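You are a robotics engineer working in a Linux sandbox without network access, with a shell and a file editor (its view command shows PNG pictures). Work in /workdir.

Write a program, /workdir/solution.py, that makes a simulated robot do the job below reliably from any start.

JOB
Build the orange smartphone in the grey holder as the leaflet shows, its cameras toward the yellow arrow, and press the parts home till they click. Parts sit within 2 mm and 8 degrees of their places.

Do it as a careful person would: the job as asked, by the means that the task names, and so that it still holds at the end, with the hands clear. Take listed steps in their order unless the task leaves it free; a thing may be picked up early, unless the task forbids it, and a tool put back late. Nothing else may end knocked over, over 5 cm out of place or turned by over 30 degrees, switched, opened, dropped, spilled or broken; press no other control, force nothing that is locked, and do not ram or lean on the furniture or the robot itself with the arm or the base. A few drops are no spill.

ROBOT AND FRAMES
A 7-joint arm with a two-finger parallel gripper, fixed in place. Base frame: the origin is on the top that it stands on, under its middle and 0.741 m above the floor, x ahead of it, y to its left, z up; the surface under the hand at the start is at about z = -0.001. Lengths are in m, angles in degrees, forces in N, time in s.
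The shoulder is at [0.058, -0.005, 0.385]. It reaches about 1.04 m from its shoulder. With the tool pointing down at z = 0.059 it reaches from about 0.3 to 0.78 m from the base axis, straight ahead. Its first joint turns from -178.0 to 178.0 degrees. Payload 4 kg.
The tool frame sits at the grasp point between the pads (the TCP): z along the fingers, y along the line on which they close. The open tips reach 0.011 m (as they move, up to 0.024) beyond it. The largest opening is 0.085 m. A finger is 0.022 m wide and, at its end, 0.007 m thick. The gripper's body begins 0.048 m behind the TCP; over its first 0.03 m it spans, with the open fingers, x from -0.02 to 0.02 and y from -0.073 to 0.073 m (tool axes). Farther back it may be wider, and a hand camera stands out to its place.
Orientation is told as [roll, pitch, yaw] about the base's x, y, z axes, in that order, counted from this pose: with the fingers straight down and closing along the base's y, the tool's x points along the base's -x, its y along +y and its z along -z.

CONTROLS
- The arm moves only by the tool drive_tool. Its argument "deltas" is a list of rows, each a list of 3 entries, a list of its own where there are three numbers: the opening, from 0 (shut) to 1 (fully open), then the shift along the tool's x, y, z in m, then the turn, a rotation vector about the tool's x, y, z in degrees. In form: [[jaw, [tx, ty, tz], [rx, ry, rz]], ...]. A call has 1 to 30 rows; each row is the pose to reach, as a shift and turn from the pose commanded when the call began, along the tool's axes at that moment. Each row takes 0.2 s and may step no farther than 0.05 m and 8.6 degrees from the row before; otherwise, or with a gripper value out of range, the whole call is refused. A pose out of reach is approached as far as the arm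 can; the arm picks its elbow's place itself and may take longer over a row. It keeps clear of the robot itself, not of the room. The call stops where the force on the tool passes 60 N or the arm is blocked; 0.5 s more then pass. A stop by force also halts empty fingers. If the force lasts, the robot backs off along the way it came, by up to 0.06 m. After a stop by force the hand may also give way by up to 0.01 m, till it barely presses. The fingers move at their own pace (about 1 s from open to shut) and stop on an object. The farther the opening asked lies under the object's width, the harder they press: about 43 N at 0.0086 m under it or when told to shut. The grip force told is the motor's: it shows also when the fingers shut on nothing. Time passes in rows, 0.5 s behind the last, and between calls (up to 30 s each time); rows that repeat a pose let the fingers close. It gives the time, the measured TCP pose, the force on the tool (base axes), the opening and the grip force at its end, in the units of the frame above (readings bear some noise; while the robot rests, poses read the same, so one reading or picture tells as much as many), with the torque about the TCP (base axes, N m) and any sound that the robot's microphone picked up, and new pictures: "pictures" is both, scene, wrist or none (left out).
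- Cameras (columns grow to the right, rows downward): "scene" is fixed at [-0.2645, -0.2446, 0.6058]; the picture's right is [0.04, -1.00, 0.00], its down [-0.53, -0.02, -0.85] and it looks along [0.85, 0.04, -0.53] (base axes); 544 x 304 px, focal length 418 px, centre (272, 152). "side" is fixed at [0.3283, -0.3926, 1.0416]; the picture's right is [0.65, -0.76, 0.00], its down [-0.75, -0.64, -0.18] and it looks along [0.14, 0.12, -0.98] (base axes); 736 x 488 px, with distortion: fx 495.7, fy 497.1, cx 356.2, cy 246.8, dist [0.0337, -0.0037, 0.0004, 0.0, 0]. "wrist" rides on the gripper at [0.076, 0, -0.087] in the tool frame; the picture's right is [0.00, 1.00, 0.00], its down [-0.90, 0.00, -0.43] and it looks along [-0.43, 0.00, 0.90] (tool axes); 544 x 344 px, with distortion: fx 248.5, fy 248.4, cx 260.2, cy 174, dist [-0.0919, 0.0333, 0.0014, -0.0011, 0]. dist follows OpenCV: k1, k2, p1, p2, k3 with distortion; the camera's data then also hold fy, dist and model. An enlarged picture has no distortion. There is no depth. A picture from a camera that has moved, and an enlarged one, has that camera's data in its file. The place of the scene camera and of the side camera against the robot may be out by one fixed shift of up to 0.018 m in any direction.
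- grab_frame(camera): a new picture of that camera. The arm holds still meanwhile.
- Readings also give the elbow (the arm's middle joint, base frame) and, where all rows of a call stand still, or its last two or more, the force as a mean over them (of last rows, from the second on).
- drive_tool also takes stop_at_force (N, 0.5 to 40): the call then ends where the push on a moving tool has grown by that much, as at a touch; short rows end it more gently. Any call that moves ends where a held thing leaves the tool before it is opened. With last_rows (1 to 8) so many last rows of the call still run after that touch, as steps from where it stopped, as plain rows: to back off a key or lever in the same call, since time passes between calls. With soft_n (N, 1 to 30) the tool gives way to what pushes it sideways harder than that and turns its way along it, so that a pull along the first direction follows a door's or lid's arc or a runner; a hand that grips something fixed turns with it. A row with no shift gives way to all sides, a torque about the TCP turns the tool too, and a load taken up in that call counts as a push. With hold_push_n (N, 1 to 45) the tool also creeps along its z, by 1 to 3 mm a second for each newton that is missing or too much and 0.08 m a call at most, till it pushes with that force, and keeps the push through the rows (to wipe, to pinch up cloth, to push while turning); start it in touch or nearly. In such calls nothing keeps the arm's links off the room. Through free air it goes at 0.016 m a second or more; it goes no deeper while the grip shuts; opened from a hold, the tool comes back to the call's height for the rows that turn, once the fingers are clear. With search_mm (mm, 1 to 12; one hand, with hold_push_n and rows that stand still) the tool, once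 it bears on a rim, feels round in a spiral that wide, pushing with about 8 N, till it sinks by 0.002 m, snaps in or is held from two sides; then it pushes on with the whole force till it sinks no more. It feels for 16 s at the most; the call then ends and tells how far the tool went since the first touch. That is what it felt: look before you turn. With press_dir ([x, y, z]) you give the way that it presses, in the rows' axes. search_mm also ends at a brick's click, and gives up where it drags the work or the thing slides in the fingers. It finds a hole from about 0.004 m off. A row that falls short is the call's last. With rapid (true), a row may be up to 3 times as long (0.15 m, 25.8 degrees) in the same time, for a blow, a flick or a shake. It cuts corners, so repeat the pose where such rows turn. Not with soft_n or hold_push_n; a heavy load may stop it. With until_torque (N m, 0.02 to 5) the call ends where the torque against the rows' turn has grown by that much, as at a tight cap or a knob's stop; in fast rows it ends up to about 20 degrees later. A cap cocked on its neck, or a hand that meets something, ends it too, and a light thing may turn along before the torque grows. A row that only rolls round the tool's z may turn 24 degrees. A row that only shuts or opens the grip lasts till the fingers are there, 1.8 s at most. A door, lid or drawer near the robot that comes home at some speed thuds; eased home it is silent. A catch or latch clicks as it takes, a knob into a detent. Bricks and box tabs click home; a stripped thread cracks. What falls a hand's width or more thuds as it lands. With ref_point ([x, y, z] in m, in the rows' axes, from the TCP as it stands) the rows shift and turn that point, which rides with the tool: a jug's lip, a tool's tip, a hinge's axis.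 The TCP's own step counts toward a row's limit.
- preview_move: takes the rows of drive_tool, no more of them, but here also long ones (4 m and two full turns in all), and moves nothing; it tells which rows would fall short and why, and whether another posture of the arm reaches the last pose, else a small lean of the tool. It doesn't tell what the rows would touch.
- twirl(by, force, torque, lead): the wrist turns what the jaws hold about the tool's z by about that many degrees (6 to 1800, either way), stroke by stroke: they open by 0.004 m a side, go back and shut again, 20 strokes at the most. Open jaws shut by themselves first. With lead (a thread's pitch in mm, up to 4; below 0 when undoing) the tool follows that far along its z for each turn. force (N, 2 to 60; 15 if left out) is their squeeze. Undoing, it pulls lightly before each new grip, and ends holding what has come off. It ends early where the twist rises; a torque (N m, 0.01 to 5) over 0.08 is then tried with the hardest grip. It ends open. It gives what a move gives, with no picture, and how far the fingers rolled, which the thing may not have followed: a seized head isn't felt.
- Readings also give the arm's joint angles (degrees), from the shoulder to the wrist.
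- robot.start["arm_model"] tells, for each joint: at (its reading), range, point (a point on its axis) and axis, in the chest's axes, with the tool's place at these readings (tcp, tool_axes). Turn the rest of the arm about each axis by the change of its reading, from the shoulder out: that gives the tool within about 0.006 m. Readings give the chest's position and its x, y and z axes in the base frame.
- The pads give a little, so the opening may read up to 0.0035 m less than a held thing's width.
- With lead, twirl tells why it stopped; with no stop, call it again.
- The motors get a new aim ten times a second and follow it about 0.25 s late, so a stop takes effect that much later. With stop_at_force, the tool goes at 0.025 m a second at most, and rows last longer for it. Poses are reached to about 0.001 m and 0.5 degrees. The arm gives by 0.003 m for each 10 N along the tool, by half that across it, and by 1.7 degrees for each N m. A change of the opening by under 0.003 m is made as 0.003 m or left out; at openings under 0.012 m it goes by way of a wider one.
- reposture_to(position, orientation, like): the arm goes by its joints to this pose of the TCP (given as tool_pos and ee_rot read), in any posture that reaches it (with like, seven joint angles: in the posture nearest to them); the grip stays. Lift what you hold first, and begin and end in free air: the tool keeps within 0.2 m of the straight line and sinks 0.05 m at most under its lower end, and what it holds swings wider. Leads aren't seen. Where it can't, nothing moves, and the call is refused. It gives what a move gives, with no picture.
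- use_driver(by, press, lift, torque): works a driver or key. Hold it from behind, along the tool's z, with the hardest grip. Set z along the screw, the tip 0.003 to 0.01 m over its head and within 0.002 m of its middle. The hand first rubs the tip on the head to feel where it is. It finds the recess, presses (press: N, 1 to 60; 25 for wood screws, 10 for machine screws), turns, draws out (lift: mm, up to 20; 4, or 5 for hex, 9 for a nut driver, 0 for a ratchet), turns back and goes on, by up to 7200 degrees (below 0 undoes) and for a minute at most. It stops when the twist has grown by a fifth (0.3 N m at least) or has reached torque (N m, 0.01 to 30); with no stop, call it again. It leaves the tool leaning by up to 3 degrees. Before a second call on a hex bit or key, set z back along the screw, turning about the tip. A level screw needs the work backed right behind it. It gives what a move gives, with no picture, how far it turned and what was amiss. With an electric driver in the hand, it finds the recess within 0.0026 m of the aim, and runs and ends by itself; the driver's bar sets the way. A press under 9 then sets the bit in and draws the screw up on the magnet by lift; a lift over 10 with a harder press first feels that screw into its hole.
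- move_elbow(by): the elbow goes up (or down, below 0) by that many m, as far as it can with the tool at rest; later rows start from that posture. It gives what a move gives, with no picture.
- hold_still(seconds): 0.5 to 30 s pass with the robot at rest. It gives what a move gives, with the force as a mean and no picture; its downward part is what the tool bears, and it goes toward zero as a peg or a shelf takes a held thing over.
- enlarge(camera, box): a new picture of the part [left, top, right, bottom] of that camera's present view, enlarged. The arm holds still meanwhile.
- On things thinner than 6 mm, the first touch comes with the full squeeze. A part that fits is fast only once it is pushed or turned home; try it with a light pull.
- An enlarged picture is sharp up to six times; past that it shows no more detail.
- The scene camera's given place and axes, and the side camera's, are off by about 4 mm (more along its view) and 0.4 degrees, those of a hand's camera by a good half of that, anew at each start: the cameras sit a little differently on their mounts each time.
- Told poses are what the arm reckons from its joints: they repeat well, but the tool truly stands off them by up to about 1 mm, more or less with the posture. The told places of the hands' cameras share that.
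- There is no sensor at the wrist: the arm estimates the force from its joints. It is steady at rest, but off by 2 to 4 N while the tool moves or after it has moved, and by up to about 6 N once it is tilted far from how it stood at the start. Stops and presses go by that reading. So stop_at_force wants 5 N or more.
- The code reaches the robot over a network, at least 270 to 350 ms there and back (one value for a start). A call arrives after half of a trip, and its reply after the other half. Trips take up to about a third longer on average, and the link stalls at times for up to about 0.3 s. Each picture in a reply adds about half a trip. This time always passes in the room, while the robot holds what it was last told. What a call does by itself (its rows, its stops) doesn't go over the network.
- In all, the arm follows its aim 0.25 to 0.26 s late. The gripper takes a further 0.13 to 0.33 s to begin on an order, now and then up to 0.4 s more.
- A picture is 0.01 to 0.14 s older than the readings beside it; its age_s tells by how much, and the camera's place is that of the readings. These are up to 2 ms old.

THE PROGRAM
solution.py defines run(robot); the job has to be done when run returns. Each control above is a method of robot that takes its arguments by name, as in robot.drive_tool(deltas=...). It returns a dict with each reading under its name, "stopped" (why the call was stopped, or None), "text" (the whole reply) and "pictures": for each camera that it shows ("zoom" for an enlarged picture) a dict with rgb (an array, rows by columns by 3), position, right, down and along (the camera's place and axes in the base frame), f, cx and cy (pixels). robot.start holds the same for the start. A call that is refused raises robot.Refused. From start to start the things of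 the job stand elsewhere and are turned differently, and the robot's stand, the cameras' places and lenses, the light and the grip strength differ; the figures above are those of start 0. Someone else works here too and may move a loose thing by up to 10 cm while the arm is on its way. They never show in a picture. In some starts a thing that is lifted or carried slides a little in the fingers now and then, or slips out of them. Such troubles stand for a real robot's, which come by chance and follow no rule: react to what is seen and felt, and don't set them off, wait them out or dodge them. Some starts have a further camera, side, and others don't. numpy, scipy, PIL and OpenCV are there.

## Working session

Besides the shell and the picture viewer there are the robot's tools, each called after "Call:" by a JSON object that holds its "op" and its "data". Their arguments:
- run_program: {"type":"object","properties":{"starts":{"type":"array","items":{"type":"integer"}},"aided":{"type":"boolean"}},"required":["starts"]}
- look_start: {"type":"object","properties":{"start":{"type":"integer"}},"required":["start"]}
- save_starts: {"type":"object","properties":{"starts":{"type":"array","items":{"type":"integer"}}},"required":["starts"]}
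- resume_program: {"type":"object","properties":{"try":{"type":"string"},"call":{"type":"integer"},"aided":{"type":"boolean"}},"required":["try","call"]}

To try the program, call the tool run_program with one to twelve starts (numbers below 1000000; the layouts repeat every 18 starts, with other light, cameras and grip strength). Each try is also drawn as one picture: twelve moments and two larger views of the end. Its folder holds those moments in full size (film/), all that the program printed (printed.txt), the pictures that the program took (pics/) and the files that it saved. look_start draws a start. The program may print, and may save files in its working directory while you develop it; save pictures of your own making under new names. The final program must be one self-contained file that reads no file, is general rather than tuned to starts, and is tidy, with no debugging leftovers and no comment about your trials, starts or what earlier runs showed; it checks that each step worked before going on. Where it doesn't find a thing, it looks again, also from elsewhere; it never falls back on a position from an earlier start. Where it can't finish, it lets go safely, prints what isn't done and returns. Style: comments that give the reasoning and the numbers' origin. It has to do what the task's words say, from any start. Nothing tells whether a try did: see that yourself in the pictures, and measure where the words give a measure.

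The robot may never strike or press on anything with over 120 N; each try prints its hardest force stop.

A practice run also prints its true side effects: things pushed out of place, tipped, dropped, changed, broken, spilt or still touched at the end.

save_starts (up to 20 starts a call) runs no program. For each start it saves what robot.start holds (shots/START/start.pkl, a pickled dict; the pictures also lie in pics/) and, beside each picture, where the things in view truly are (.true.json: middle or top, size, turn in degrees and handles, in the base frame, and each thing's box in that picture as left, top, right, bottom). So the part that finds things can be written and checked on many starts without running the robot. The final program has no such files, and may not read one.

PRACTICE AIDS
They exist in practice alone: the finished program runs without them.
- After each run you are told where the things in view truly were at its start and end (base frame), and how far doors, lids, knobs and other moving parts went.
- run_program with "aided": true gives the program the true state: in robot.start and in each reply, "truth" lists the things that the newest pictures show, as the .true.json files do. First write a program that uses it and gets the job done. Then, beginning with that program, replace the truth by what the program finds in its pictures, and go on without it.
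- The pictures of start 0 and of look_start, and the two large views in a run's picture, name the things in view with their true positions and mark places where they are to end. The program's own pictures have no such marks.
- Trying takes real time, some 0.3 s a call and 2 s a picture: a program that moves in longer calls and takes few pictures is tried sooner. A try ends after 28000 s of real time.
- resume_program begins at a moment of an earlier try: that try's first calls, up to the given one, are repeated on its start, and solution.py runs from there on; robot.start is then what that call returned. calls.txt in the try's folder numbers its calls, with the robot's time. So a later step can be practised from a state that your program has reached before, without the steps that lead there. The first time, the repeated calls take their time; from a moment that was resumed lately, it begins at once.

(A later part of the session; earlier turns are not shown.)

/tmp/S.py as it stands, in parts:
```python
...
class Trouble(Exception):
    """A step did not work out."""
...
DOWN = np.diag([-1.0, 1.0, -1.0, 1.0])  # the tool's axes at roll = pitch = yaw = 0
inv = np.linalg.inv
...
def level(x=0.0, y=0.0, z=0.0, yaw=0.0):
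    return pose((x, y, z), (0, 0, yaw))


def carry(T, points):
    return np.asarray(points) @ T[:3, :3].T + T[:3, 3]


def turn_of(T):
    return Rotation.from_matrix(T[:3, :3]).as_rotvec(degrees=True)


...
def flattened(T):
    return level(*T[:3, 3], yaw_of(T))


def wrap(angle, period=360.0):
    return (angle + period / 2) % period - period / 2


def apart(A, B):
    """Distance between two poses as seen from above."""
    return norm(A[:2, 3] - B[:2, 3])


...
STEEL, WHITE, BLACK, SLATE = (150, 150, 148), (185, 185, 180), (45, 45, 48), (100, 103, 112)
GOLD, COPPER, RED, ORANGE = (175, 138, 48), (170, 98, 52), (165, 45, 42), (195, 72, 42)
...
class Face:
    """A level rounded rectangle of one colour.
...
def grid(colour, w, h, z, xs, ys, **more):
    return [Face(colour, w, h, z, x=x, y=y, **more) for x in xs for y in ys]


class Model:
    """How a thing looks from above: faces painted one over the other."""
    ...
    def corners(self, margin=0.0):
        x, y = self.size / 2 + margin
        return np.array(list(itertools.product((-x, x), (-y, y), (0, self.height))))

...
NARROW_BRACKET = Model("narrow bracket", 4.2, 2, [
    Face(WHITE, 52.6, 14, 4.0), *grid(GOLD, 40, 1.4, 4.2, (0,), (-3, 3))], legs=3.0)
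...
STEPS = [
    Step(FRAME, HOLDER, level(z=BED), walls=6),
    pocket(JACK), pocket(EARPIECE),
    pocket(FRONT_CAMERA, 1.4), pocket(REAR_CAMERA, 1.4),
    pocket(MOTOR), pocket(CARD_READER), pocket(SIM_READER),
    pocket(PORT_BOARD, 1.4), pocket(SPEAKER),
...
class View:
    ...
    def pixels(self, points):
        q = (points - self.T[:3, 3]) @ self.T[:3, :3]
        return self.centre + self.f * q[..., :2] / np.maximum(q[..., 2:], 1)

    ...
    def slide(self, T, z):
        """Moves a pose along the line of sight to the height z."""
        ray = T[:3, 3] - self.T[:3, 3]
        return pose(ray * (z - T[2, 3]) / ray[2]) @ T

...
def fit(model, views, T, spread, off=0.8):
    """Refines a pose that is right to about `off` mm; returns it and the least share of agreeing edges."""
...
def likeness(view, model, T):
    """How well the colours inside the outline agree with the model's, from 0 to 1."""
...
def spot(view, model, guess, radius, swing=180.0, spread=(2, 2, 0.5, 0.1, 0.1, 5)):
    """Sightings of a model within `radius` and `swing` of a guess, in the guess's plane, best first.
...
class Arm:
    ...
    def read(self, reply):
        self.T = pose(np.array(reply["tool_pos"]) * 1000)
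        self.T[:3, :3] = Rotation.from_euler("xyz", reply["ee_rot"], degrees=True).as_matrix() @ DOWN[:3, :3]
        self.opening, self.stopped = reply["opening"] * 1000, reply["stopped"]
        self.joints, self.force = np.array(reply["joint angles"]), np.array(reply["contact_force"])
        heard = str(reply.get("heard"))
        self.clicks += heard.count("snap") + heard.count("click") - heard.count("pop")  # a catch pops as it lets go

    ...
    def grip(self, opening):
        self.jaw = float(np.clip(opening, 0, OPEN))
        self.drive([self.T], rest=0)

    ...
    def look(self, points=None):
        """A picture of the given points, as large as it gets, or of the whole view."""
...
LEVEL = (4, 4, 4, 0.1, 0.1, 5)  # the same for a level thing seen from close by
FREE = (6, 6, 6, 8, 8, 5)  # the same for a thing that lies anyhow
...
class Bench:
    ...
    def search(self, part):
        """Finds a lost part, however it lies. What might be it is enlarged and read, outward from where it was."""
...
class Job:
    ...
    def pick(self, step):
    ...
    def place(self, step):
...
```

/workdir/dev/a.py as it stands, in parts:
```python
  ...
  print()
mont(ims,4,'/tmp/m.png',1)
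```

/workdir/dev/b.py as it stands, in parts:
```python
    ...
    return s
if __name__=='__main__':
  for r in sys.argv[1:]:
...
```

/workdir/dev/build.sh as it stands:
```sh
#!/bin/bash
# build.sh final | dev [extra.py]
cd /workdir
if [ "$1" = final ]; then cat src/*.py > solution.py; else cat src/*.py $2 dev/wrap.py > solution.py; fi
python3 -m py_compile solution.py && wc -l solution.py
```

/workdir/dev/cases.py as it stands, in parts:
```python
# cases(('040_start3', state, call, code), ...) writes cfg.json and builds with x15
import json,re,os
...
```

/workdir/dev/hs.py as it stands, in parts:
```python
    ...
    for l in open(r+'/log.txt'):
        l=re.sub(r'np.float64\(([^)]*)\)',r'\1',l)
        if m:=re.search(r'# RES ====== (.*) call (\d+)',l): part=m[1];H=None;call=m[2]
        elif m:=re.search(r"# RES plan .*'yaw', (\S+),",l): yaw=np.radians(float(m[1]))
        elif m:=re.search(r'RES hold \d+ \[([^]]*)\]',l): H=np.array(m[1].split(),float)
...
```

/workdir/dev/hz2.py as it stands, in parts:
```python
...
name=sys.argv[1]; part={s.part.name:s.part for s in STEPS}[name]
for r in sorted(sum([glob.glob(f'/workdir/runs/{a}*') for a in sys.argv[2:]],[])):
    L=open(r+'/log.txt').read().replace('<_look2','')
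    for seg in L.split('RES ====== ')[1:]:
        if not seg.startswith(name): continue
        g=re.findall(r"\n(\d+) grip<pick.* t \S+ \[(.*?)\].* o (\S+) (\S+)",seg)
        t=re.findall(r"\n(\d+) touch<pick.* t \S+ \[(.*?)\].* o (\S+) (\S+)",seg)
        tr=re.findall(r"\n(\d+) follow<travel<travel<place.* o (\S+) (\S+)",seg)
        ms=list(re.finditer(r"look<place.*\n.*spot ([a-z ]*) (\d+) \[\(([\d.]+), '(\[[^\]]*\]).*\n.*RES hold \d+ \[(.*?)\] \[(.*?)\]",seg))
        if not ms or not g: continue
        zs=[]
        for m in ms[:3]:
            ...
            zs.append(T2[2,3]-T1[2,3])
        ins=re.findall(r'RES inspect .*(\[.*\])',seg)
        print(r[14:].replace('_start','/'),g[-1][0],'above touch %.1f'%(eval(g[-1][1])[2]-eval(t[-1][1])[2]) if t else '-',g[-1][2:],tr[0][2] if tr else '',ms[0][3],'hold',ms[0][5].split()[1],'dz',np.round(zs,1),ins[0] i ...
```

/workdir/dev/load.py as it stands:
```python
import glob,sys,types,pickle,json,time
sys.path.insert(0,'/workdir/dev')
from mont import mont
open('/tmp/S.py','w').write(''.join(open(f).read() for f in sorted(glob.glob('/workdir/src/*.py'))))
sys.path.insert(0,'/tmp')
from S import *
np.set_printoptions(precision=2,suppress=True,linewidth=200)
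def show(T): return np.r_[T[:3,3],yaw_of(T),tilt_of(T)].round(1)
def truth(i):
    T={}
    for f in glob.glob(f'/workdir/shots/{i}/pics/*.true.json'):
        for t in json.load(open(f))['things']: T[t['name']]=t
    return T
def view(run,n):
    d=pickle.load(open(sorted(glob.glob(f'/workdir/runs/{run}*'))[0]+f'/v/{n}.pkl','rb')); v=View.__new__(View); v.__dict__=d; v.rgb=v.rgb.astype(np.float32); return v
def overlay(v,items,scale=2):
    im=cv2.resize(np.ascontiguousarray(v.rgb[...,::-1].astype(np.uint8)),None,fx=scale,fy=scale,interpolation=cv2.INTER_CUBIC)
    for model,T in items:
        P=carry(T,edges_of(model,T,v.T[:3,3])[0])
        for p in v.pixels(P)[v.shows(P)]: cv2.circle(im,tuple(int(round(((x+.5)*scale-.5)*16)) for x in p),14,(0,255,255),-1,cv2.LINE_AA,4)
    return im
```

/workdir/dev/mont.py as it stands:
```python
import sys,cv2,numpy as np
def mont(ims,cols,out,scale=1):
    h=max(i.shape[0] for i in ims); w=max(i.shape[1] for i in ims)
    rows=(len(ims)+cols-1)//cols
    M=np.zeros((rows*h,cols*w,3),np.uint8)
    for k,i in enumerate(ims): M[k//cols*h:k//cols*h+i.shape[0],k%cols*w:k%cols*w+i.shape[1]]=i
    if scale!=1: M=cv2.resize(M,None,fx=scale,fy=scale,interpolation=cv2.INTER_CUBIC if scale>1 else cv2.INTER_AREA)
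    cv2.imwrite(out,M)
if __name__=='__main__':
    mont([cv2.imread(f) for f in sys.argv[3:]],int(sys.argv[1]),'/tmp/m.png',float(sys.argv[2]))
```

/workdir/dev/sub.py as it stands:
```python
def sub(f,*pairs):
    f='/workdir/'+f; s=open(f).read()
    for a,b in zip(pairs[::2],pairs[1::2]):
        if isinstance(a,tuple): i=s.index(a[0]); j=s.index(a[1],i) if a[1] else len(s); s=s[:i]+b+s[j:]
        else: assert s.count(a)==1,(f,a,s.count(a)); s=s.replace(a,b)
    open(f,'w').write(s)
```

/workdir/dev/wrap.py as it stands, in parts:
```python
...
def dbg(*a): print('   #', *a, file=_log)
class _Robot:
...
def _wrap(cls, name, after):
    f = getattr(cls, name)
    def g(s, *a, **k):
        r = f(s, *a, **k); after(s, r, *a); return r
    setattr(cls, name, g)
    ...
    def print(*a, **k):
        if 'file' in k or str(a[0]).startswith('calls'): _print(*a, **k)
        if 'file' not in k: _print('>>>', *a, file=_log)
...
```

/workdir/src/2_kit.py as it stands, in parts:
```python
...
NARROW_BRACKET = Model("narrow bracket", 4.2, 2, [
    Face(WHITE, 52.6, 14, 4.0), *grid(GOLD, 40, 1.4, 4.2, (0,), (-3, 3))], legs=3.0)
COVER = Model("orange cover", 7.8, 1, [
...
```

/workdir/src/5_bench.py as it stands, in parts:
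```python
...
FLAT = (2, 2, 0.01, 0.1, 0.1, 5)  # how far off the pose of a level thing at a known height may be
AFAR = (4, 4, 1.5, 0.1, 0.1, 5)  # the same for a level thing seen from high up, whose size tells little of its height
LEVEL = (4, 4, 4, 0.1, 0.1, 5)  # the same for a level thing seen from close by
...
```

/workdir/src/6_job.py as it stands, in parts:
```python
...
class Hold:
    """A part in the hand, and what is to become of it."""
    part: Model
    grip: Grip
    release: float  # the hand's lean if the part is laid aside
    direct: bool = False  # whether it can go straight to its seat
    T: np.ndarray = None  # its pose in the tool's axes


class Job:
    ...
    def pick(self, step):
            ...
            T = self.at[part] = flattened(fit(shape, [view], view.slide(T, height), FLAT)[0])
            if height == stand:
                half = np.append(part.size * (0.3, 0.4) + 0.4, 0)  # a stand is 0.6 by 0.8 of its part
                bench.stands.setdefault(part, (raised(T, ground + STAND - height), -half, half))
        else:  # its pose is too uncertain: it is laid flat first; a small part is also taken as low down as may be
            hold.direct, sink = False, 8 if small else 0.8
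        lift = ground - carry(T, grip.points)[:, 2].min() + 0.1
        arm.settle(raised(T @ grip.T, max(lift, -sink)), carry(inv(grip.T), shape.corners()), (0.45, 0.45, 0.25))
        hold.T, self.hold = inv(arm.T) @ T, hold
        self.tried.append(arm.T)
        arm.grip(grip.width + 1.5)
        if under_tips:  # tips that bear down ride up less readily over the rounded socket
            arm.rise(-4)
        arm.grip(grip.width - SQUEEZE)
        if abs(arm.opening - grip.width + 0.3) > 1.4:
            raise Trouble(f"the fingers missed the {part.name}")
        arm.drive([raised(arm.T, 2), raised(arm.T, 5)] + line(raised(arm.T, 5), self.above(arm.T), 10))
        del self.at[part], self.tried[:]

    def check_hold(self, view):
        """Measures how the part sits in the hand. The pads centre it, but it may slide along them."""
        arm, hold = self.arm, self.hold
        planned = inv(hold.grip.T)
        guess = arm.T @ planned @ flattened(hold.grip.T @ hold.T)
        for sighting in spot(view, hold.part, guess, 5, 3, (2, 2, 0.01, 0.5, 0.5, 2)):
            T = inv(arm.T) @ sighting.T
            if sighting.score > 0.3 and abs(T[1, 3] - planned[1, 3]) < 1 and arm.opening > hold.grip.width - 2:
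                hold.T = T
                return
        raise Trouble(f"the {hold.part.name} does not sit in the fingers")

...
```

```bash
cd /workdir/dev && sed -i 's/) grip<pick/) drive<grip<pick/; s/) touch<pick/) drive<touch<pick/; s/) follow<travel/) drive<follow<travel/' hz2.py && python3 hz2.py "narrow bracket" 039 040 045 | sed "s/np.float64//g; s/'//g"
```

```text
039/0 677 above touch 1.3 (52.4, 34.9) 34.8 0.86 hold 0.64 dz [-0.  -0.4 -0.2] [0.15, -0.15, 1.2, -0.05, 0.0]
039/1 652 above touch 5.2 (52.8, 37.0) 36.9 0.89 hold 0.05 dz [-0.4 -0.5 -0.4] [0.27, -0.11, 1.2, -0.55, 0.0]
039/11 651 above touch 5.3 (52.4, 43.0) 42.4 0.65 hold -0.38 dz [-0.9 -0.2] [0.06, 0.28, 1.2, -0.08, 0.0]
039/12 663 above touch 5.3 (52.5, 39.0) 38.9 0.89 hold 0.1 dz [-0.6 -0.6 -0.5] [-0.21, 0.15, 1.2, -1.24, 0.0]
039/14 756 above touch 1.4 (52.5, 36.1) 35.0 0.71 hold 0.52 dz [-0.8  0.2] [-0.03, 0.18, 1.2, -0.25, 0.0]
039/16 708 above touch 5.5 (52.4, 38.9) 38.7 0.58 hold -0.1 dz [-0.2 -0.1 -0.3] [-0.06, -0.08, 1.2, 0.4, 0.0]
039/5 881 above touch 5.4 (52.4, 42.6) 42.2 0.74 hold -0.98 dz [-0.4 -0.7 -0.2] [0.04, 0.14, 1.2, 0.49, 0.0]
039/6 687 above touch 1.4 (52.5, 33.6) 33.7 0.84 hold -0.07 dz [-0.1 -0.2 -0.2] [-0.04, -0.05, 1.2, 0.69, 0.0]
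039/9 689 above touch 5.4 (52.4, 41.8) 41.3 0.84 hold 0.05 dz [-0.4 -0.3 -0.4] [0.09, 0.18, 1.2, -0.35, 0.0]
040/0 695 above touch 1.2 (52.7, 34.2) 34.7 0.89 hold 0.43 dz [-0.6 -0.2 -0.3] [0.31, -0.12, 1.4, 0.38, 0.0]
040/12 718 above touch 5.5 (52.5, 38.8) 38.4 0.83 hold 0.31 dz [-0.4 -0.5 -0.4] [-0.49, 0.11, 1.4, 0.2, 0.0]
040/13 594 above touch 1.2 (52.5, 32.7) 33.2 0.9 hold -0.15 dz [ 0.3  0.2 -1.2] [-0.46, -1.38, 1.4, -0.37, 0.0]
040/15 713 above touch 5.3 (52.6, 39.5) 39.2 0.88 hold 0.45 dz [-0.4 -0.3] [0.06, 0.01, 1.4, -0.27, 0.0]
040/17 672 above touch 5.0 (52.5, 36.1) 36.7 0.9 hold -0.09 dz [-0.2 -0.3 -0.3] [-0.13, 0.38, 1.4, 0.79, 0.0]
040/2 711 above touch 4.2 (14.1, 32.3) 32.1 0.73 hold -0.22 dz [-0.4 -0.4] [0.77, 0.15, 1.4, 0.47, 0.0]
040/3 757 above touch 1.1 (52.8, 35.4) 35.3 0.82 hold -0.16 dz [-0.1 -0.3 -0.9] [-0.18, 0.56, 1.4, 1.16, 0.0]
040/3 856 - (52.4, 36.1) 36.4 0.92 hold -1.18 dz [0.4 0.5 0.5] [0.09, 0.49, 1.4, -0.28, 0.0]
040/3 947 - (52.4, 36.6) 36.6 0.88 hold 0.1 dz [0.3 0.4] [-0.09, 0.39, 1.4, 0.06, 0.0]
040/3 1033 - (52.4, 42.1) 43.2 0.89 hold -0.34 dz [0.3 0.2 0.2] [0.21, 0.48, 1.4, -0.18, 0.0]
040/4 683 above touch 5.2 (52.4, 32.1) 31.9 0.7 hold -0.39 dz [-0.2 -0.4 -0. ] [-0.41, 0.12, 1.4, -0.12, 0.0]
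040/6 674 above touch 4.9 (52.5, 34.6) 34.9 0.88 hold -0.29 dz [0.1 0.2 0.1] [-0.09, 0.45, 1.4, 0.44, 0.0]
040/8 765 above touch 4.3 (14.0, 37.2) 36.5 0.7 hold -0.14 dz [ 0. -0.] [-0.68, 0.2, 1.4, -1.22, 0.0]
045/21 593 above touch 5.3 (52.4, 35.9) 35.4 0.92 hold -0.28 dz [0.3 0.3 0.3] [0.3, 0.55, 1.4, 0.08, 0.0]
045/23 684 above touch 5.3 (52.5, 40.6) 40.0 0.71 hold -0.22 dz [-0.7 -0.3] [0.09, 0.07, 1.4, 0.32, 0.0]
045/25 685 above touch 4.2 (13.9, 36.4) 35.9 0.81 hold -0.29 dz [0.4 0.5] [0.53, 0.31, 1.4, 4.23, 0.0]
045/27 676 above touch 1.4 (52.4, 35.0) 35.1 0.86 hold -0.11 dz [ 0.1 -0.3 -0. ] [0.23, 0.5, 1.4, -0.41, 0.0]
045/29 653 above touch 5.3 (52.5, 42.5) 42.2 0.92 hold 0.37 dz [-0.   0.1] [-0.09, -0.03, 1.4, -0.14, 0.0]
045/30 706 above touch 5.3 (52.4, 40.0) 40.1 0.85 hold 0.02 dz [0.1 0.2 0.2] [-0.4, 0.87, 1.4, 1.04, 0.0]
045/31 678 above touch 1.4 (52.3, 40.0) 39.6 0.87 hold -0.19 dz [0.5 0.4 0.2] [-0.38, 0.62, 1.4, 0.47, 0.0]
045/32 663 above touch 5.3 (52.4, 37.4) 36.8 0.89 hold -0.4 dz [0.4 0.3] [-0.31, 0.66, 1.4, 0.16, 0.0]
045/35 663 above touch 5.2 (52.4, 31.7) 31.2 0.88 hold 0.22 dz [-0.  -0.1 -0.5] [0.22, 0.06, 1.4, -0.1, 0.0]
045/37 768 above touch 1.4 (52.4, 34.0) 40.6 0.8 hold 0.86 dz [-1.7 -1.7 -1.5] [0.47, -1.45, 1.4, 0.81, 0.0]
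```

```bash
cd /workdir/dev && cat > hz3.py <<'EOF'
from load import *
import re,collections
M={s.part.name:s.part for s in STEPS}
bias={}
rows=[]
for r in sorted(sum([glob.glob(f'/workdir/runs/{a}*') for a in sys.argv[1:]],[])):
    L=re.sub(r'np.float64\(([^)]*)\)',r'\1',open(r+'/log.txt').read().replace('<_look2',''))
    for seg in L.split('RES ====== ')[1:]:
        name=seg.split(' call')[0]; part=M[name]
        g=re.findall(r"\n(\d+) drive<grip<pick.* t \S+ \[(.*?)\].* o (\S+) (\S+)",seg)
        ms=list(re.finditer(r"look<place.*\n.*spot ([a-z ]*) (\d+) \[\(([\d.]+), '(\[[^\]]*\]).*\n.*RES hold \d+ \[(.*?)\] \[(.*?)\]",seg))
        if not ms or not g: continue
        yaw=np.radians(float(re.findall(r"# RES plan .*'yaw', (\S+),",seg)[-1])); c=-np.array([np.cos(yaw),np.sin(yaw)])
        zs=[];hs=[]
        for m in (ms[0],ms[-1]):
            v=view(r.split('/')[-1],int(m[2])); T=level(*eval(m[4])[:4])
            T1,s1=fit(part,[v],T,(2,2,.01,.5,.5,2),.3)
            T2,s2=max((fit(part,[v],v.slide(T1,T1[2,3]+dz),(2,2,2,.5,.5,2),.3) for dz in (0,-1.5)),key=lambda f:f[1])
            zs.append(T2[2,3]-T1[2,3]); hs.append(np.array(m[5].split(),float)[:2]@c)
        ins=re.findall(r'RES inspect .*(\[.*\])',seg)
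        rows.append((r[14:].replace('_start','/'),g[-1][0],name,hs,zs,np.array(eval(ins[0]))[:2]@c if ins else np.nan))
for n in M: bias[n]=np.median([x[4][0] for x in rows if x[2]==n])
for r,c,n,hs,zs,ins in rows:
    zs=np.array(zs)-bias[n]
    if max(np.abs(hs))>.8 or abs(hs[1]-hs[0])>.4 or zs.min()<-1.2 or not abs(ins)<1 and n!='frame': print(r,c,n[:9],'hold',np.round(hs,1),'dz',zs.round(1),'land %.1f'%ins)
print(len(rows))
EOF
python3 hz3.py 039 040 045
```

```text
039/2 163 headphone hold [-1. -1.] dz [0.7 0.8] land 0.1
039/2 201 earpiece hold [-0.8 -0.8] dz [-0.6 -0.6] land -0.1
039/3 527 small shi hold [0.2 0.2] dz [0.4 0.3] land nan
039/4 137 frame hold [0.9 0.9] dz [-0.4 -0.4] land 0.8
039/4 569 small shi hold [-0.  -0.7] dz [-0.6 -0.7] land -0.7
039/4 709 small shi hold [0.3 0.3] dz [-0.2 -0.7] land nan
039/5 881 narrow br hold [1.  0.8] dz [-0.3 -0.5] land -0.1
039/9 543 small shi hold [-0.7 -0.7] dz [0.2 0.2] land nan
040/0 332 memory ca hold [0.5 0.5] dz [-1.4 -1.4] land 0.1
040/0 787 fingerpri hold [-0.9 -0.9] dz [-0.  -0.3] land 0.2
040/13 480 small shi hold [-0.9 -0.9] dz [1.2 1.2] land 0.0
040/13 594 narrow br hold [-0.2  1. ] dz [ 0.4 -1. ] land -1.4
040/13 856 headphone hold [-0.3  0.6] dz [-0.9 -1.3] land -0.1
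040/2 191 earpiece hold [-0.1 -0.1] dz [-1.2 -1.3] land 0.1
040/2 227 front cam hold [-0.1 -0.1] dz [-1.2 -1.2] land 0.2
040/2 262 rear came hold [0.3 0.3] dz [-1.4 -1.3] land 0.1
040/2 300 vibration hold [0.3 0.3] dz [-1.4 -1.5] land -0.3
040/2 482 main boar hold [-0.8 -0.8] dz [-0.4 -0.4] land -0.3
040/3 856 narrow br hold [-1.2 -1.2] dz [0.5 0.6] land 0.5
040/3 1071 orange co hold [0.5 0.8] dz [-2.4 -2. ] land -0.1
040/8 193 earpiece hold [1.6 1.6] dz [-2.1 -2.2] land 0.2
040/8 224 front cam hold [0. 0.] dz [-1.3 -1.3] land 0.5
040/8 614 small shi hold [-0.4 -0.4] dz [-1.7 -0.9] land -0.4
040/8 815 orange co hold [0.  0.9] dz [ 0.2 -2.2] land -0.5
040/8 895 camera gl hold [-0.1  0.9] dz [-0.5 -1.9] land -0.2
045/21 203 front cam hold [-0.9 -0.8] dz [0.7 0.7] land -0.5
045/23 351 memory ca hold [-0.   0.8] dz [-0.1 -1.2] land 0.4
045/23 789 camera gl hold [-1. -1.] dz [1.7 1.7] land 0.1
045/28 547 large shi hold [-0.2  0.5] dz [-0.2  0.1] land -0.4
045/30 220 earpiece hold [0.6 1.2] dz [-1.1 -1.9] land -0.0
045/30 558 small shi hold [0.2 0.2] dz [-1.9 -0.7] land -0.6
045/32 337 memory ca hold [-0.9 -0.9] dz [0.1 0.3] land 0.2
045/32 575 battery hold [-0.8 -0.8] dz [0.5 0.5] land 0.6
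045/37 159 earpiece hold [1.9 1.7] dz [-2.  -1.6] land 0.0
045/37 241 rear came hold [0.2 1.1] dz [-0.2 -1.1] land -0.4
045/37 369 headphone hold [1.2 1.2] dz [-1.  -1.7] land 0.1
045/37 596 large shi hold [0.  1.9] dz [ 0.4 -0.5] land -0.4
045/37 768 narrow br hold [0.9 0.9] dz [-1.6 -1.6] land -1.4
602
```

```bash
cd /workdir/dev && cat > tl.py <<'EOF'
from load import *
import re,collections
M={s.part.name:s.part for s in STEPS}
for r in sorted(sum([glob.glob(f'/workdir/runs/{a}*') for a in sys.argv[1:]],[])):
    L=re.sub(r'np.float64\(([^)]*)\)',r'\1',open(r+'/log.txt').read().replace('<_look2',''))
    for seg in L.split('RES ====== ')[1:]:
        name=seg.split(' call')[0]; part=M[name]
        for m in re.finditer(r"RES examine (\d+) 0 (\[.*?\])",seg):
            p=eval(m[2])
            if .5<p[4]<9:
                v=view(r.split('/')[-1],int(m[1])); T=level(*p[:4])
                S=[s for z in (-3,0,3) for s in spot(v,part,v.slide(T,T[2,3]+z),16,spread=FREE)[:1]]
                if not S: continue
                s=max(S,key=lambda s:s.score)
                T2,sh=fit(part,[v],flattened(s.T),LEVEL)
                print(r[14:].replace('_start','/'),m[1],name[:8],'tilt',turn_of(inv(flattened(s.T))@s.T)[:2].round(1),'z %.1f'%s.T[2,3],'score %.2f'%s.score,'level %.2f z %.1f'%(sh*likeness(v,part,T2),T2[2,3]))
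EOF
python3 tl.py 039 040 045 | awk '{k=$1" "$3; c[k]++; if (c[k]<=3) print}'
```

```text
039/0 592 wide bra tilt [-0.5  4.3] z 2.0 score 0.89 level 0.83 z 2.2
039/0 657 narrow b tilt [-2.   1.7] z 7.5 score 0.71 level 0.69 z 9.0
039/11 600 wide bra tilt [-1.   4.4] z -2.5 score 0.98 level 0.89 z -1.9
039/12 611 wide bra tilt [ 3.  -5.6] z -3.5 score 0.96 level 0.75 z -7.3
039/16 645 wide bra tilt [0.6 1.9] z -3.0 score 0.93 level 0.94 z -3.5
039/6 662 narrow b tilt [-1.9 -1.9] z 1.9 score 0.86 level 0.81 z 3.6
039/6 677 narrow b tilt [0.1 0.7] z -5.0 score 0.79 level 0.79 z -5.1
039/9 641 wide bra tilt [-0.5 -6.7] z 6.3 score 0.83 level 0.71 z 6.6
040/0 607 wide bra tilt [-0.5  4.3] z 2.1 score 0.86 level 0.82 z 2.3
040/0 672 narrow b tilt [-1.8  1.9] z 7.5 score 0.74 level 0.73 z 7.8
040/12 660 wide bra tilt [ 3.  -5.7] z -3.1 score 0.97 level 0.76 z -7.1
040/13 576 narrow b tilt [-2.5 -1.1] z 2.3 score 0.95 level 0.95 z 2.6
040/17 590 battery tilt [-0.8 -4.4] z 20.1 score 0.87 level 0.57 z 19.6
040/2 646 wide bra tilt [0.8 7. ] z -0.8 score 0.88 level 0.74 z -0.7
040/3 724 narrow b tilt [-3.   1.3] z -1.6 score 0.92 level 0.89 z -0.0
040/3 737 narrow b tilt [-2.4 -1. ] z -9.3 score 0.93 level 0.92 z -8.7
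040/8 758 narrow b tilt [-3.   2.4] z 1.5 score 0.82 level 0.82 z 1.9
045/27 610 wide bra tilt [-0.1 -6.8] z 2.8 score 0.88 level 0.69 z 2.7
045/27 612 wide bra tilt [-0.3 -6.6] z 2.1 score 0.86 level 0.75 z 2.3
045/27 658 narrow b tilt [-2.4 -1.4] z 2.3 score 0.88 level 0.88 z 2.8
045/28 707 wide bra tilt [-0.4 -2.5] z 5.5 score 0.97 level 0.96 z 5.6
045/28 716 wide bra tilt [ 0.2 -2.5] z 6.3 score 0.94 level 0.89 z 6.7
045/28 729 wide bra tilt [-0.3 -2.2] z -2.5 score 0.84 level 0.84 z -2.4
045/29 592 wide bra tilt [-0.4  4.2] z -6.9 score 0.98 level 0.92 z -6.7
045/30 644 wide bra tilt [ 3.  -5.5] z -1.3 score 0.97 level 0.77 z -5.4
045/31 633 narrow b tilt [-2.9  1.6] z 6.1 score 0.89 level 0.93 z 7.5
045/31 647 narrow b tilt [-2.6  1.6] z -1.7 score 0.87 level 0.92 z -0.3
045/31 661 narrow b tilt [-1.5 -2.5] z -0.7 score 0.93 level 0.95 z -0.1
045/37 749 narrow b tilt [-2.4  1.9] z 0.7 score 0.93 level 0.92 z 1.8
```

```bash
cd /workdir/dev && cat > nb.py <<'EOF'
from load import *
import re,collections
V=[];H=[]
for r in sorted(sum([glob.glob(f'/workdir/runs/{a}*') for a in ('039','040','045')],[])):
    L=re.sub(r'np.float64\(([^)]*)\)',r'\1',open(r+'/log.txt').read().replace('<_look2',''))
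    for seg in L.split('RES ====== ')[1:]:
        if not seg.startswith('narrow'): continue
        for m in re.finditer(r"RES examine (\d+) 0 (\[.*?\])",seg):
            p=eval(m[2])
            if p[4]<5: V.append((view(r.split('/')[-1],int(m[1])),level(*p[:4]),r[14:],m[1]))
        m=re.search(r"look<place.*\n.*spot ([a-z ]*) (\d+) \[\(([\d.]+), '(\[[^\]]*\])",seg)
        if m: H.append((view(r.split('/')[-1],int(m[2])),level(*eval(m[4])[:4])))
print(len(V),len(H))
def mk(z=4.0,near=None,w=52.6,h=14,sw=40,sh=1.4,sy=3,rim=True):
    return Model("n",4.2,2,[Face(WHITE,w,h,z,near=near),*grid(GOLD,sw,sh,4.2,(0,),(-sy,sy))],legs=3.0,rim=rim)
if __name__=='__main__':
  for k in ({},dict(near=3.2),dict(z=4.2),dict(z=3.8),dict(z=4.2,near=3.0)):
    part=mk(**k);R=[]
    for v,T,*_ in V:
        S=spot(v,part,T,5,8,spread=FREE)
        if S: s=S[0]; R.append((s.score,*turn_of(inv(flattened(s.T))@s.T)[:2],np.ptp(carry(s.T,part.corners())[::2,2])>1.5))
    R=np.array(R); hs=[spot(v,part,T,5,3,(2,2,.01,.5,.5,2))[0].score for v,T in H]
    print(k,'mean',R.mean(0),'sd',R.std(0)[1:3],'held',np.percentile(hs,[0,10,50]))
  ims=[]
  for v,T,r,n in V:
    if (r,n) in (('045_start31','647'),('040_start3','737'),('045_start37','749'),('040_start13','576')):
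        T=spot(v,NARROW_BRACKET,T,5,8,spread=LEVEL)[0].T
        c=v.pixels(carry(T,(0,0,4))).astype(int)*3; im=overlay(v,[(NARROW_BRACKET,T)],3); ims.append(im[max(c[1]-130,0):c[1]+130,c[0]-450:c[0]+450])
  mont(ims,2,'/tmp/m.png',1)
EOF
python3 nb.py
```

```text
50 32
{} mean [ 0.92 -1.09  0.1   0.26] sd [1.17 0.97] held [0.58 0.7  0.87]
{'near': 3.2} mean [ 0.88 -0.88  0.31  0.3 ] sd [1.71 1.26] held [0.72 0.83 0.89]
{'z': 4.2} mean [ 0.92 -0.87 -0.33  0.18] sd [1.12 0.8 ] held [0.71 0.8  0.87]
{'z': 3.8} mean [ 0.9  -1.06  0.29  0.4 ] sd [1.33 1.41] held [0.56 0.73 0.82]
{'z': 4.2, 'near': 3.0} mean [ 0.87 -0.6  -0.08  0.2 ] sd [2.18 0.74] held [0.72 0.84 0.89]
```

View /tmp/m.png

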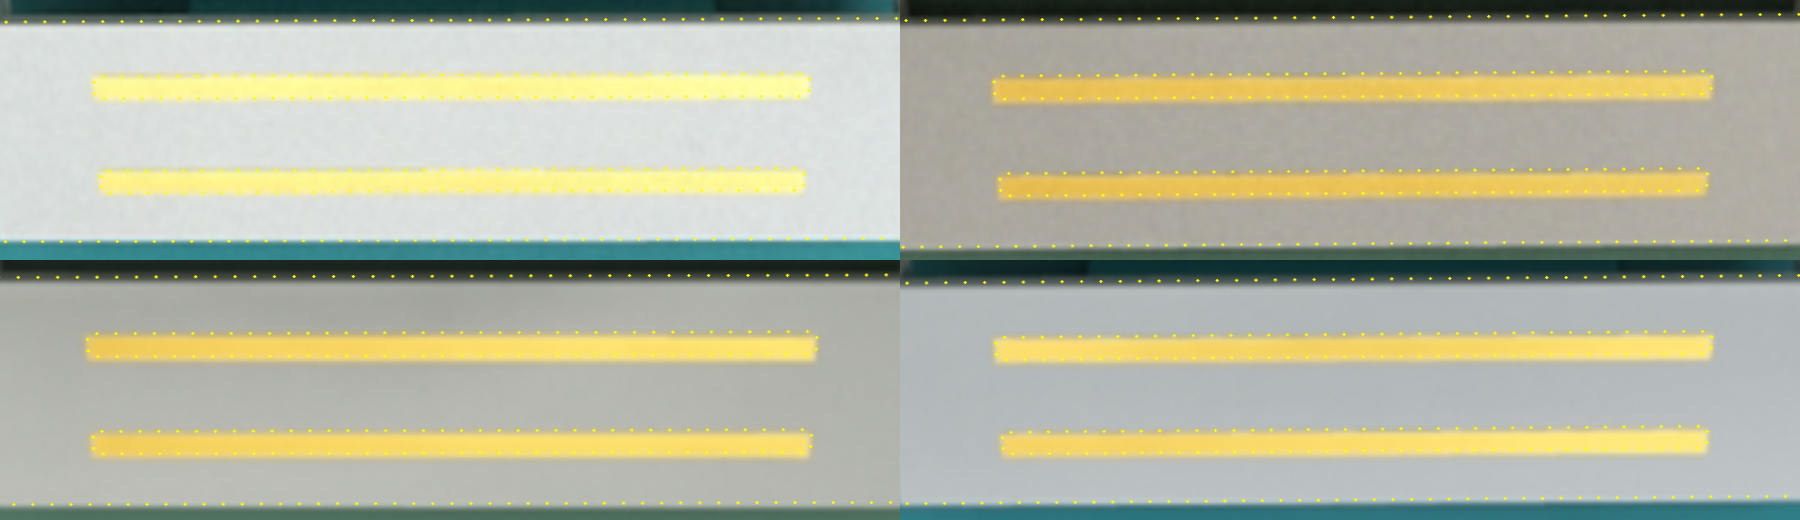

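```bash
cd /workdir/dev && cat > nb2.py <<'EOF'
from nb import *
def mk(z=4.0,near=None,w=52.6,h=14,sw=40,sh=1.4,sy=3,rim=True,c=STEEL,g=GOLD):
    return Model("n",4.2,2,[Face(c,w,h,z,near=near),*grid(g,sw,sh,4.2,(0,),(-sy,sy))],legs=3.0,rim=rim)
for k in ({},dict(z=4.2),dict(z=4.2,sh=1.5),dict(z=4.2,sh=1.6),dict(z=4.2,near=3.0),dict(z=4.2,c=(130,130,128)),dict(z=4.2,c=(130,130,128),sh=1.5),dict(z=4.2,c=(115,115,115),sh=1.5),dict(z=4.2,c=SLATE),dict(z=4.2,c=SLATE,sh=1.5)):
    part=mk(**k);R=[]
    for v,T,*_ in V:
        S=spot(v,part,T,5,8,spread=FREE)
        if S: s=S[0]; R.append((s.score,*turn_of(inv(flattened(s.T))@s.T)[:2],np.ptp(carry(s.T,part.corners())[::2,2])>1.5))
    R=np.array(R); hs=[spot(v,part,T,5,3,(2,2,.01,.5,.5,2))[0].score for v,T in H]
    print(k,len(R),'mean',R.mean(0),'min %.2f'%R[:,0].min(),'sd',R.std(0)[1:3],'held',np.percentile(hs,[0,10,50]))
EOF
python3 nb2.py
```

```text
50 32
{} 50 mean [ 0.98 -0.12 -0.14  0.  ] min 0.89 sd [0.36 0.26] held [0.59 0.73 0.89]
{'z': 4.2} 50 mean [ 0.98 -0.1  -0.12  0.  ] min 0.92 sd [0.34 0.37] held [0.74 0.84 0.89]
{'z': 4.2, 'sh': 1.5} 50 mean [ 0.96 -0.03 -0.07  0.  ] min 0.71 sd [0.62 0.42] held [0.74 0.83 0.89]
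{'z': 4.2, 'sh': 1.6} 50 mean [ 0.92  0.47 -0.08  0.  ] min 0.66 sd [0.69 0.39] held [0.63 0.77 0.9 ]
{'z': 4.2, 'near': 3.0} 50 mean [ 0.93 -0.15 -0.14  0.  ] min 0.78 sd [0.37 0.33] held [0.76 0.86 0.9 ]
{'z': 4.2, 'c': (130, 130, 128)} 50 mean [ 0.98 -0.1  -0.12  0.  ] min 0.88 sd [0.34 0.37] held [0.74 0.84 0.9 ]
{'z': 4.2, 'c': (130, 130, 128), 'sh': 1.5} 50 mean [ 0.95 -0.03 -0.07  0.  ] min 0.69 sd [0.62 0.42] held [0.75 0.83 0.9 ]
{'z': 4.2, 'c': (115, 115, 115), 'sh': 1.5} 50 mean [ 0.94 -0.03 -0.07  0.  ] min 0.66 sd [0.62 0.42] held [0.73 0.82 0.89]
{'z': 4.2, 'c': (100, 103, 112)} 50 mean [ 0.92 -0.1  -0.12  0.  ] min 0.75 sd [0.34 0.37] held [0.67 0.73 0.87]
{'z': 4.2, 'c': (100, 103, 112), 'sh': 1.5} 50 mean [ 0.9  -0.03 -0.07  0.  ] min 0.58 sd [0.62 0.42] held [0.67 0.75 0.87]
```

```bash
cd /workdir && python3 - <<'EOF'
exec(open('dev/sub.py').read())
sub('src/2_kit.py','Face(WHITE, 52.6, 14, 4.0)','Face(STEEL, 52.6, 14, 4.2)')
sub('src/6_job.py','''    T: np.ndarray = None  # its pose in the tool's axes
''','''    T: np.ndarray = None  # its pose in the tool's axes
    taken: np.ndarray = None  # the same before it was lifted
''',
'''        hold.T, self.hold = inv(arm.T) @ T, hold
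''','''        hold.T = hold.taken = inv(arm.T) @ T
        self.hold = hold
''',
'''            raise Trouble(f"the fingers missed the {part.name}")
''','''            raise Trouble(f"the fingers missed the {part.name}")
        if hold.direct:
            self.check_hold(arm.look(carry(T, part.corners(24))), lifted=False)
            hold.taken = hold.T
''',
'''    def check_hold(self, view):
        """Measures how the part sits in the hand. The pads centre it, but it may slide along them."""
        arm, hold = self.arm, self.hold
        planned = inv(hold.grip.T)
        guess = arm.T @ planned @ flattened(hold.grip.T @ hold.T)
        for sighting in spot(view, hold.part, guess, 5, 3, (2, 2, 0.01, 0.5, 0.5, 2)):
            T = inv(arm.T) @ sighting.T
''','''    def check_hold(self, view, lifted=True):
        """Measures how the part sits in the hand. The pads centre it, but not along their width."""
        arm, hold = self.arm, self.hold
        planned = inv(hold.grip.T)
        guess = arm.T @ planned @ flattened(hold.grip.T @ hold.taken)
        for sighting in spot(view, hold.part, guess, 5, 3, HELD):
            T = sighting.T
            # In one picture a slide down the pads looks like a shift along them, but a carried part slides down.
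            if lifted and apart(T, guess) > 0.4:
                lower = (fit(hold.part, [view], view.slide(T, T[2, 3] - by), HELD)[0] for by in np.arange(0, 3.5, 0.2))
                T = min(lower, key=lambda P: apart(P, guess))
            T = inv(arm.T) @ T
''')
sub('src/5_bench.py','''AFAR = (''','''HELD = (2, 2, 0.01, 0.5, 0.5, 2)  # the same for a part between the pads
AFAR = (''')
EOF
sed -n 60,145p dev/wrap.py | cut -c1-260
```

```text
_wrap(Job, 'plan', lambda s, h, step: dbg('RES plan', step.part.name, ([step.part] + step.part.overturned).index(s.bench.shape(step.part)), show(s.at[step.part]), h and ('w', h.grip.width, 'yaw', round(yaw_of(h.grip.T)), 'shift', round(float(h.grip.shift), 1),
_wrap(Job, 'inspect', lambda s, m, step: dbg('RES inspect', _N[0], step.part.name, show(inv(s.seat(step)) @ s.at[step.part])))
_loc = Job.locate
def _loc2(s, base, view):
    T = s.at[base]; _loc(s, base, view); d = inv(T) @ s.at[base]; draw(view, base, s.at[base])
    dbg('fit locate', base.name, [view.n], show(s.at[base]), 'd', show(d))
    if norm(d[:2, 3]) > .7 and base is not HOLDER: dbg('RES shift %.1f' % norm(d[:2, 3]))
Job.locate = _loc2
_wrap(Job, 'nudge', lambda s, m, step: dbg('RES nudge', _N[0]))
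_wrap(Job, 'feel', lambda s, z, T, d: dbg('RES feel', _N[0], 'z %.2f off %.2f' % (z, z - T[2, 3])))
_wrap(Job, 'check_hold', lambda s, r, v: dbg('RES hold', v.n, (s.hold.grip.T @ s.hold.T)[:3, 3], turn_of(s.hold.grip.T @ s.hold.T), 'o %.1f' % s.arm.opening))
_wrap(Bench, 'search', lambda s, r, p: dbg('RES search', _N[0], show(s.at[p]), 'cpu %.0f' % time.process_time()))
_wrap(Bench, 'examine', lambda s, r, p: dbg('RES examine', r.n, ([p] + p.overturned).index(s.shape(p)), show(s.at[p])))
_wrap(Bench, 'readings', lambda s, r, p, v, *a: (dbg('readings', v.n, [(round(float(x.score), 2), ([p] + p.overturned).index(x.shape), show(x.T)) for x in r[:2]]), r and draw(v, r[0].shape, r[0].T)))
_wrap(Job, 'drag_out', lambda s, r, p: dbg('RES drag'))
_wrap(Job, 'swing', lambda s, r, p: dbg('RES swing'))
_wrap(Bench, 'survey', lambda s, r, *a: dbg('RES survey', _N[0], 'missing', [x.name for x in a[0] if x not in s.at], 'cpu %.0f' % time.process_time()))
MODELS = {m.name: m for m in [HOLDER] + [x.part for x in STEPS]}
_fp = Job.fit_part; _ALL = list(STEPS)
def _fp2(s, step):
    os.makedirs('state', exist_ok=True)
    pickle.dump(dict(at={m.name: T for m, T in s.at.items()}, built=[_ALL.index(x) for x in s.built], clicked=[_ALL.index(x) for x in s.clicked], steps=[_ALL.index(x) for x in STEPS], table=s.bench.table, mount=s.arm.mount, jaw=s.arm.jaw, stands={m.name: b for
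                     start=_START[0], over=[({k: x for k, x in v.__dict__.items() if k not in ('rgb', 'im')}, a) for v, a in s.bench.overviews]), open(f'state/{_N[0]}.pkl', 'wb'))
    dbg('RES ======', step.part.name, 'call', _N[0], 'real %.0f' % (time.time() - _T0))
    if os.path.exists('/workdir/STOP') or step.part.name == CFG.get('stop'): raise SystemExit('stop')
    _TRIES[step] = _TRIES.get(step, 0) + 1
    if _TRIES[step] > CFG.get('tries', 99):
        if step.part is FRAME or not CFG.get('skip'): raise SystemExit('tries')
        print('SKIP'); STEPS[:] = [x for x in STEPS if x is not step and x.base is not step.part]; return
    return _fp(s, step)
_TRIES = {}
Job.fit_part = _fp2
_START = [None]; _T0 = time.time()
import json
CFG = json.load(open('/workdir/dev/cfg.json'))
_prep = Job.prepare
def _prep2(s):
    if not _STATE: return _prep(s)
    d = _STATE[0]; s.arm.read(_STATE[1]); s.arm.mount, s.arm.jaw, s.bench.table = d['mount'], d['jaw'], d['table']; s.bench.stands, s.bench.last = ({MODELS[k]: b for k, b in d[f].items()} for f in ('stands', 'last'))
    s.at.update({MODELS[k]: T for k, T in d['at'].items()}); s.built, s.clicked, STEPS[:] = ([_ALL[k] for k in d[f]] for f in ('built', 'clicked', 'steps'))
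    s.bench.mats = np.unpackbits(d['mats'])[:s.bench.mats.size].reshape(s.bench.mats.shape) - .5; s.bench.fallen = {MODELS[k] for k in d['fallen']}
    for vd, a in d['over']:
        v = View.__new__(View); v.__dict__ = vd; s.bench.overviews.append((v, a))
Job.prepare = _prep2
_STATE = []
_run0 = run
def _run(robot):
    if 'wrist' not in robot.start.get('pictures', {}):
        if 'cases' in CFG: CFG.update(min(CFG['cases'], key=lambda c: abs(c['time'] - robot.start['time'])))
        d = pickle.load(open(CFG['state'], 'rb')); _STATE[:] = d, robot.start; robot.start = d['start']; _N[0] = d['n']
    _START[0] = robot.start
    if CFG.get('only'): STEPS[:] = [x for x in STEPS if any(k in x.part.name for k in CFG['only'])]
    _run0(robot)
def run(robot):
    t = time.time()
    global print
    _print = print
    def print(*a, **k):
        if 'file' in k or str(a[0]).startswith('calls'): _print(*a, **k)
        if 'file' not in k: _print('>>>', *a, file=_log)
    try: _run(_Robot(robot))
    except BaseException: print(traceback.format_exc()[-100:]); dbg(traceback.format_exc())
    print('calls', _N[0], 'real %.0f cpu %.0f' % (time.time() - t, time.process_time()))
import builtins; print = builtins.print
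# forced drops for testing the recovery: cfg "drop" = chance per first carry
_rng = np.random.default_rng(); _DROP = [None, set()]
_drive = Arm.drive; _pick = Job.pick
def _pick2(s, step):
    _DROP[0] = None
    if step not in _DROP[1] and _rng.random() < CFG.get('drop', 0):
        _DROP[1].add(step); _DROP[0] = int(_rng.choice([_rng.integers(2, 8), _rng.integers(8, 24), _rng.integers(8, 24), _rng.integers(24, 45)]))
    _pick(s, step)
def _drive2(s, poses, rest=3, **o):
    if _DROP[0] is not None and s.holds() and s.opening > s.jaw + 5 and len(poses) > 1:
        if _DROP[0] < len(poses):
            k, _DROP[0] = _DROP[0], None; dbg('RES drop')
            steps = [inv(s.T) @ T for T in (poses + poses[-1:] * 3)[:k + 4]]
            s.command('drive_tool', True, deltas=[[(s.jaw if j <= k else min(s.opening + 8, OPEN)) / OPEN, (S[:3, 3] / 1000).tolist(), turn_of(S).tolist()] for j, S in enumerate(steps)])
            s.stopped = 'the held thing left the tool'; raise Trouble('forced')
        _DROP[0] -= len(poses)
    _drive(s, poses, rest, **o)
if CFG.get('drop'): Arm.drive = _drive2; Job.pick = _pick2
```

```bash
cd /workdir && python3 - <<'EOF'
exec(open('dev/sub.py').read())
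sub('dev/wrap.py','''_wrap(Bench, 'search',''','''_wrap(Job, 'check_hold', lambda s, r, v: abs((s.hold.T - s.hold.taken)[:3, 3]).max() > .3 and dbg('RES slide', v.n, (s.hold.T - s.hold.taken)[:3, 3].round(1)))
_wrap(Bench, 'search',''')
EOF
cat dev/s.py | head -60; dev/build.sh dev
```

```text
#!/usr/bin/env python3
# summary of runs: s.py 022 [-q]
import sys,glob,re
for r in sorted(glob.glob(f'/workdir/runs/{sys.argv[1]}'+('' if 'start' in sys.argv[1] else '*'))):
    out=[r.split('/')[-1]]; lastF=0
    for l in open(r+'/log.txt'):
        l=re.sub(r'np.float64\(([^)]*)\)',r'\1',l.strip())
        if m:=re.match(r'# RES ====== (.*) call (\d+)',l): out.append(f'{m[2]} {m[1][:9]}:')
        elif m:=re.match(r"# RES plan .*'yaw', (\S+), 'shift', (\S+), 'lean', (\S+), 'foot (\S+)', 'turn', (\S+), 'doubts', (\d+)",l):
            out[-1]=re.sub(r' \(y[^)]*\)$','',out[-1])+f' (y{m[1]}'+(f' s{float(m[2]):.0f}' if float(m[2]) else '')+(f' L{m[3]}' if m[3]!='0' else '')+(' aside' if m[5]=='None' else ' aside'+m[5] if 'tip' in m[5] else '')+(f' d{m[6]}' if m[6]!='0' else '')+')'
        elif m:=re.match(r'# RES inspect .*\[(.*)\]',l): v=eval(m[1]); out[-1]+=f' [{v[0]:.1f} {v[1]:.1f} {v[3]:.0f}]'.replace('0.','.')
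        elif m:=re.match(r'# RES feel .* off (\S+)',l): out[-1]+=f' z{float(m[1]):.1f}'
        elif m:=re.match(r'# RES survey (\d+) missing (.*) cpu',l): out[-1]+=f' SURVEY@{m[1]}{m[2]}'
        elif m:=re.match(r'# RES shift (\S+)',l): out[-1]+=f' ~{m[1]}'
        elif l.startswith('# RES nudge'): out[-1]+=' NUDGE'
        elif l.startswith('# RES drag'): out[-1]+=' DRAG'
        elif l.startswith('# RES swing'): out[-1]+=' SWING'
        elif l.startswith('# RES drop'): out[-1]+=' DROP'
        elif m:=re.match(r'# RES search (\d+)',l): out[-1]+=f' S@{m[1]}'
        elif m:=re.match(r'# RES examine (\d+) (\d) \[(.*)\]',l): v=eval(m[3]); out[-1]+=(f' {("back","side","side")[int(m[2])-1]}@{m[1]}' if m[2]!='0' else f' tilt{v[4]:.0f}@{m[1]}' if v[4]>.5 else '')
        elif l.startswith('>>>'): out[-1]+=' !'+l[4:70].replace('; trying again','').replace('the ','')
        elif m:=re.search(r"^\d+ drive<(\w+).*F \[\S+ \S+ (\S+)\].*'heard': '([^']*)'",l): out[-1]+=f' {m[3]}@{float(m[2]):.0f}'+('' if m[1]=='press' else '/'+m[1])
    if '-q' in sys.argv: out=[o for k,o in enumerate(out) if k==0 or '!' in o or 'NUDGE' in o or 'pop' in o or 'aside' in o or (k+1<len(out) and out[k+1].split(':')[0].split(' ',1)[1]==o.split(':')[0].split(' ',1)[1])]
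    print('\n'.join(out))
1832 solution.py
```

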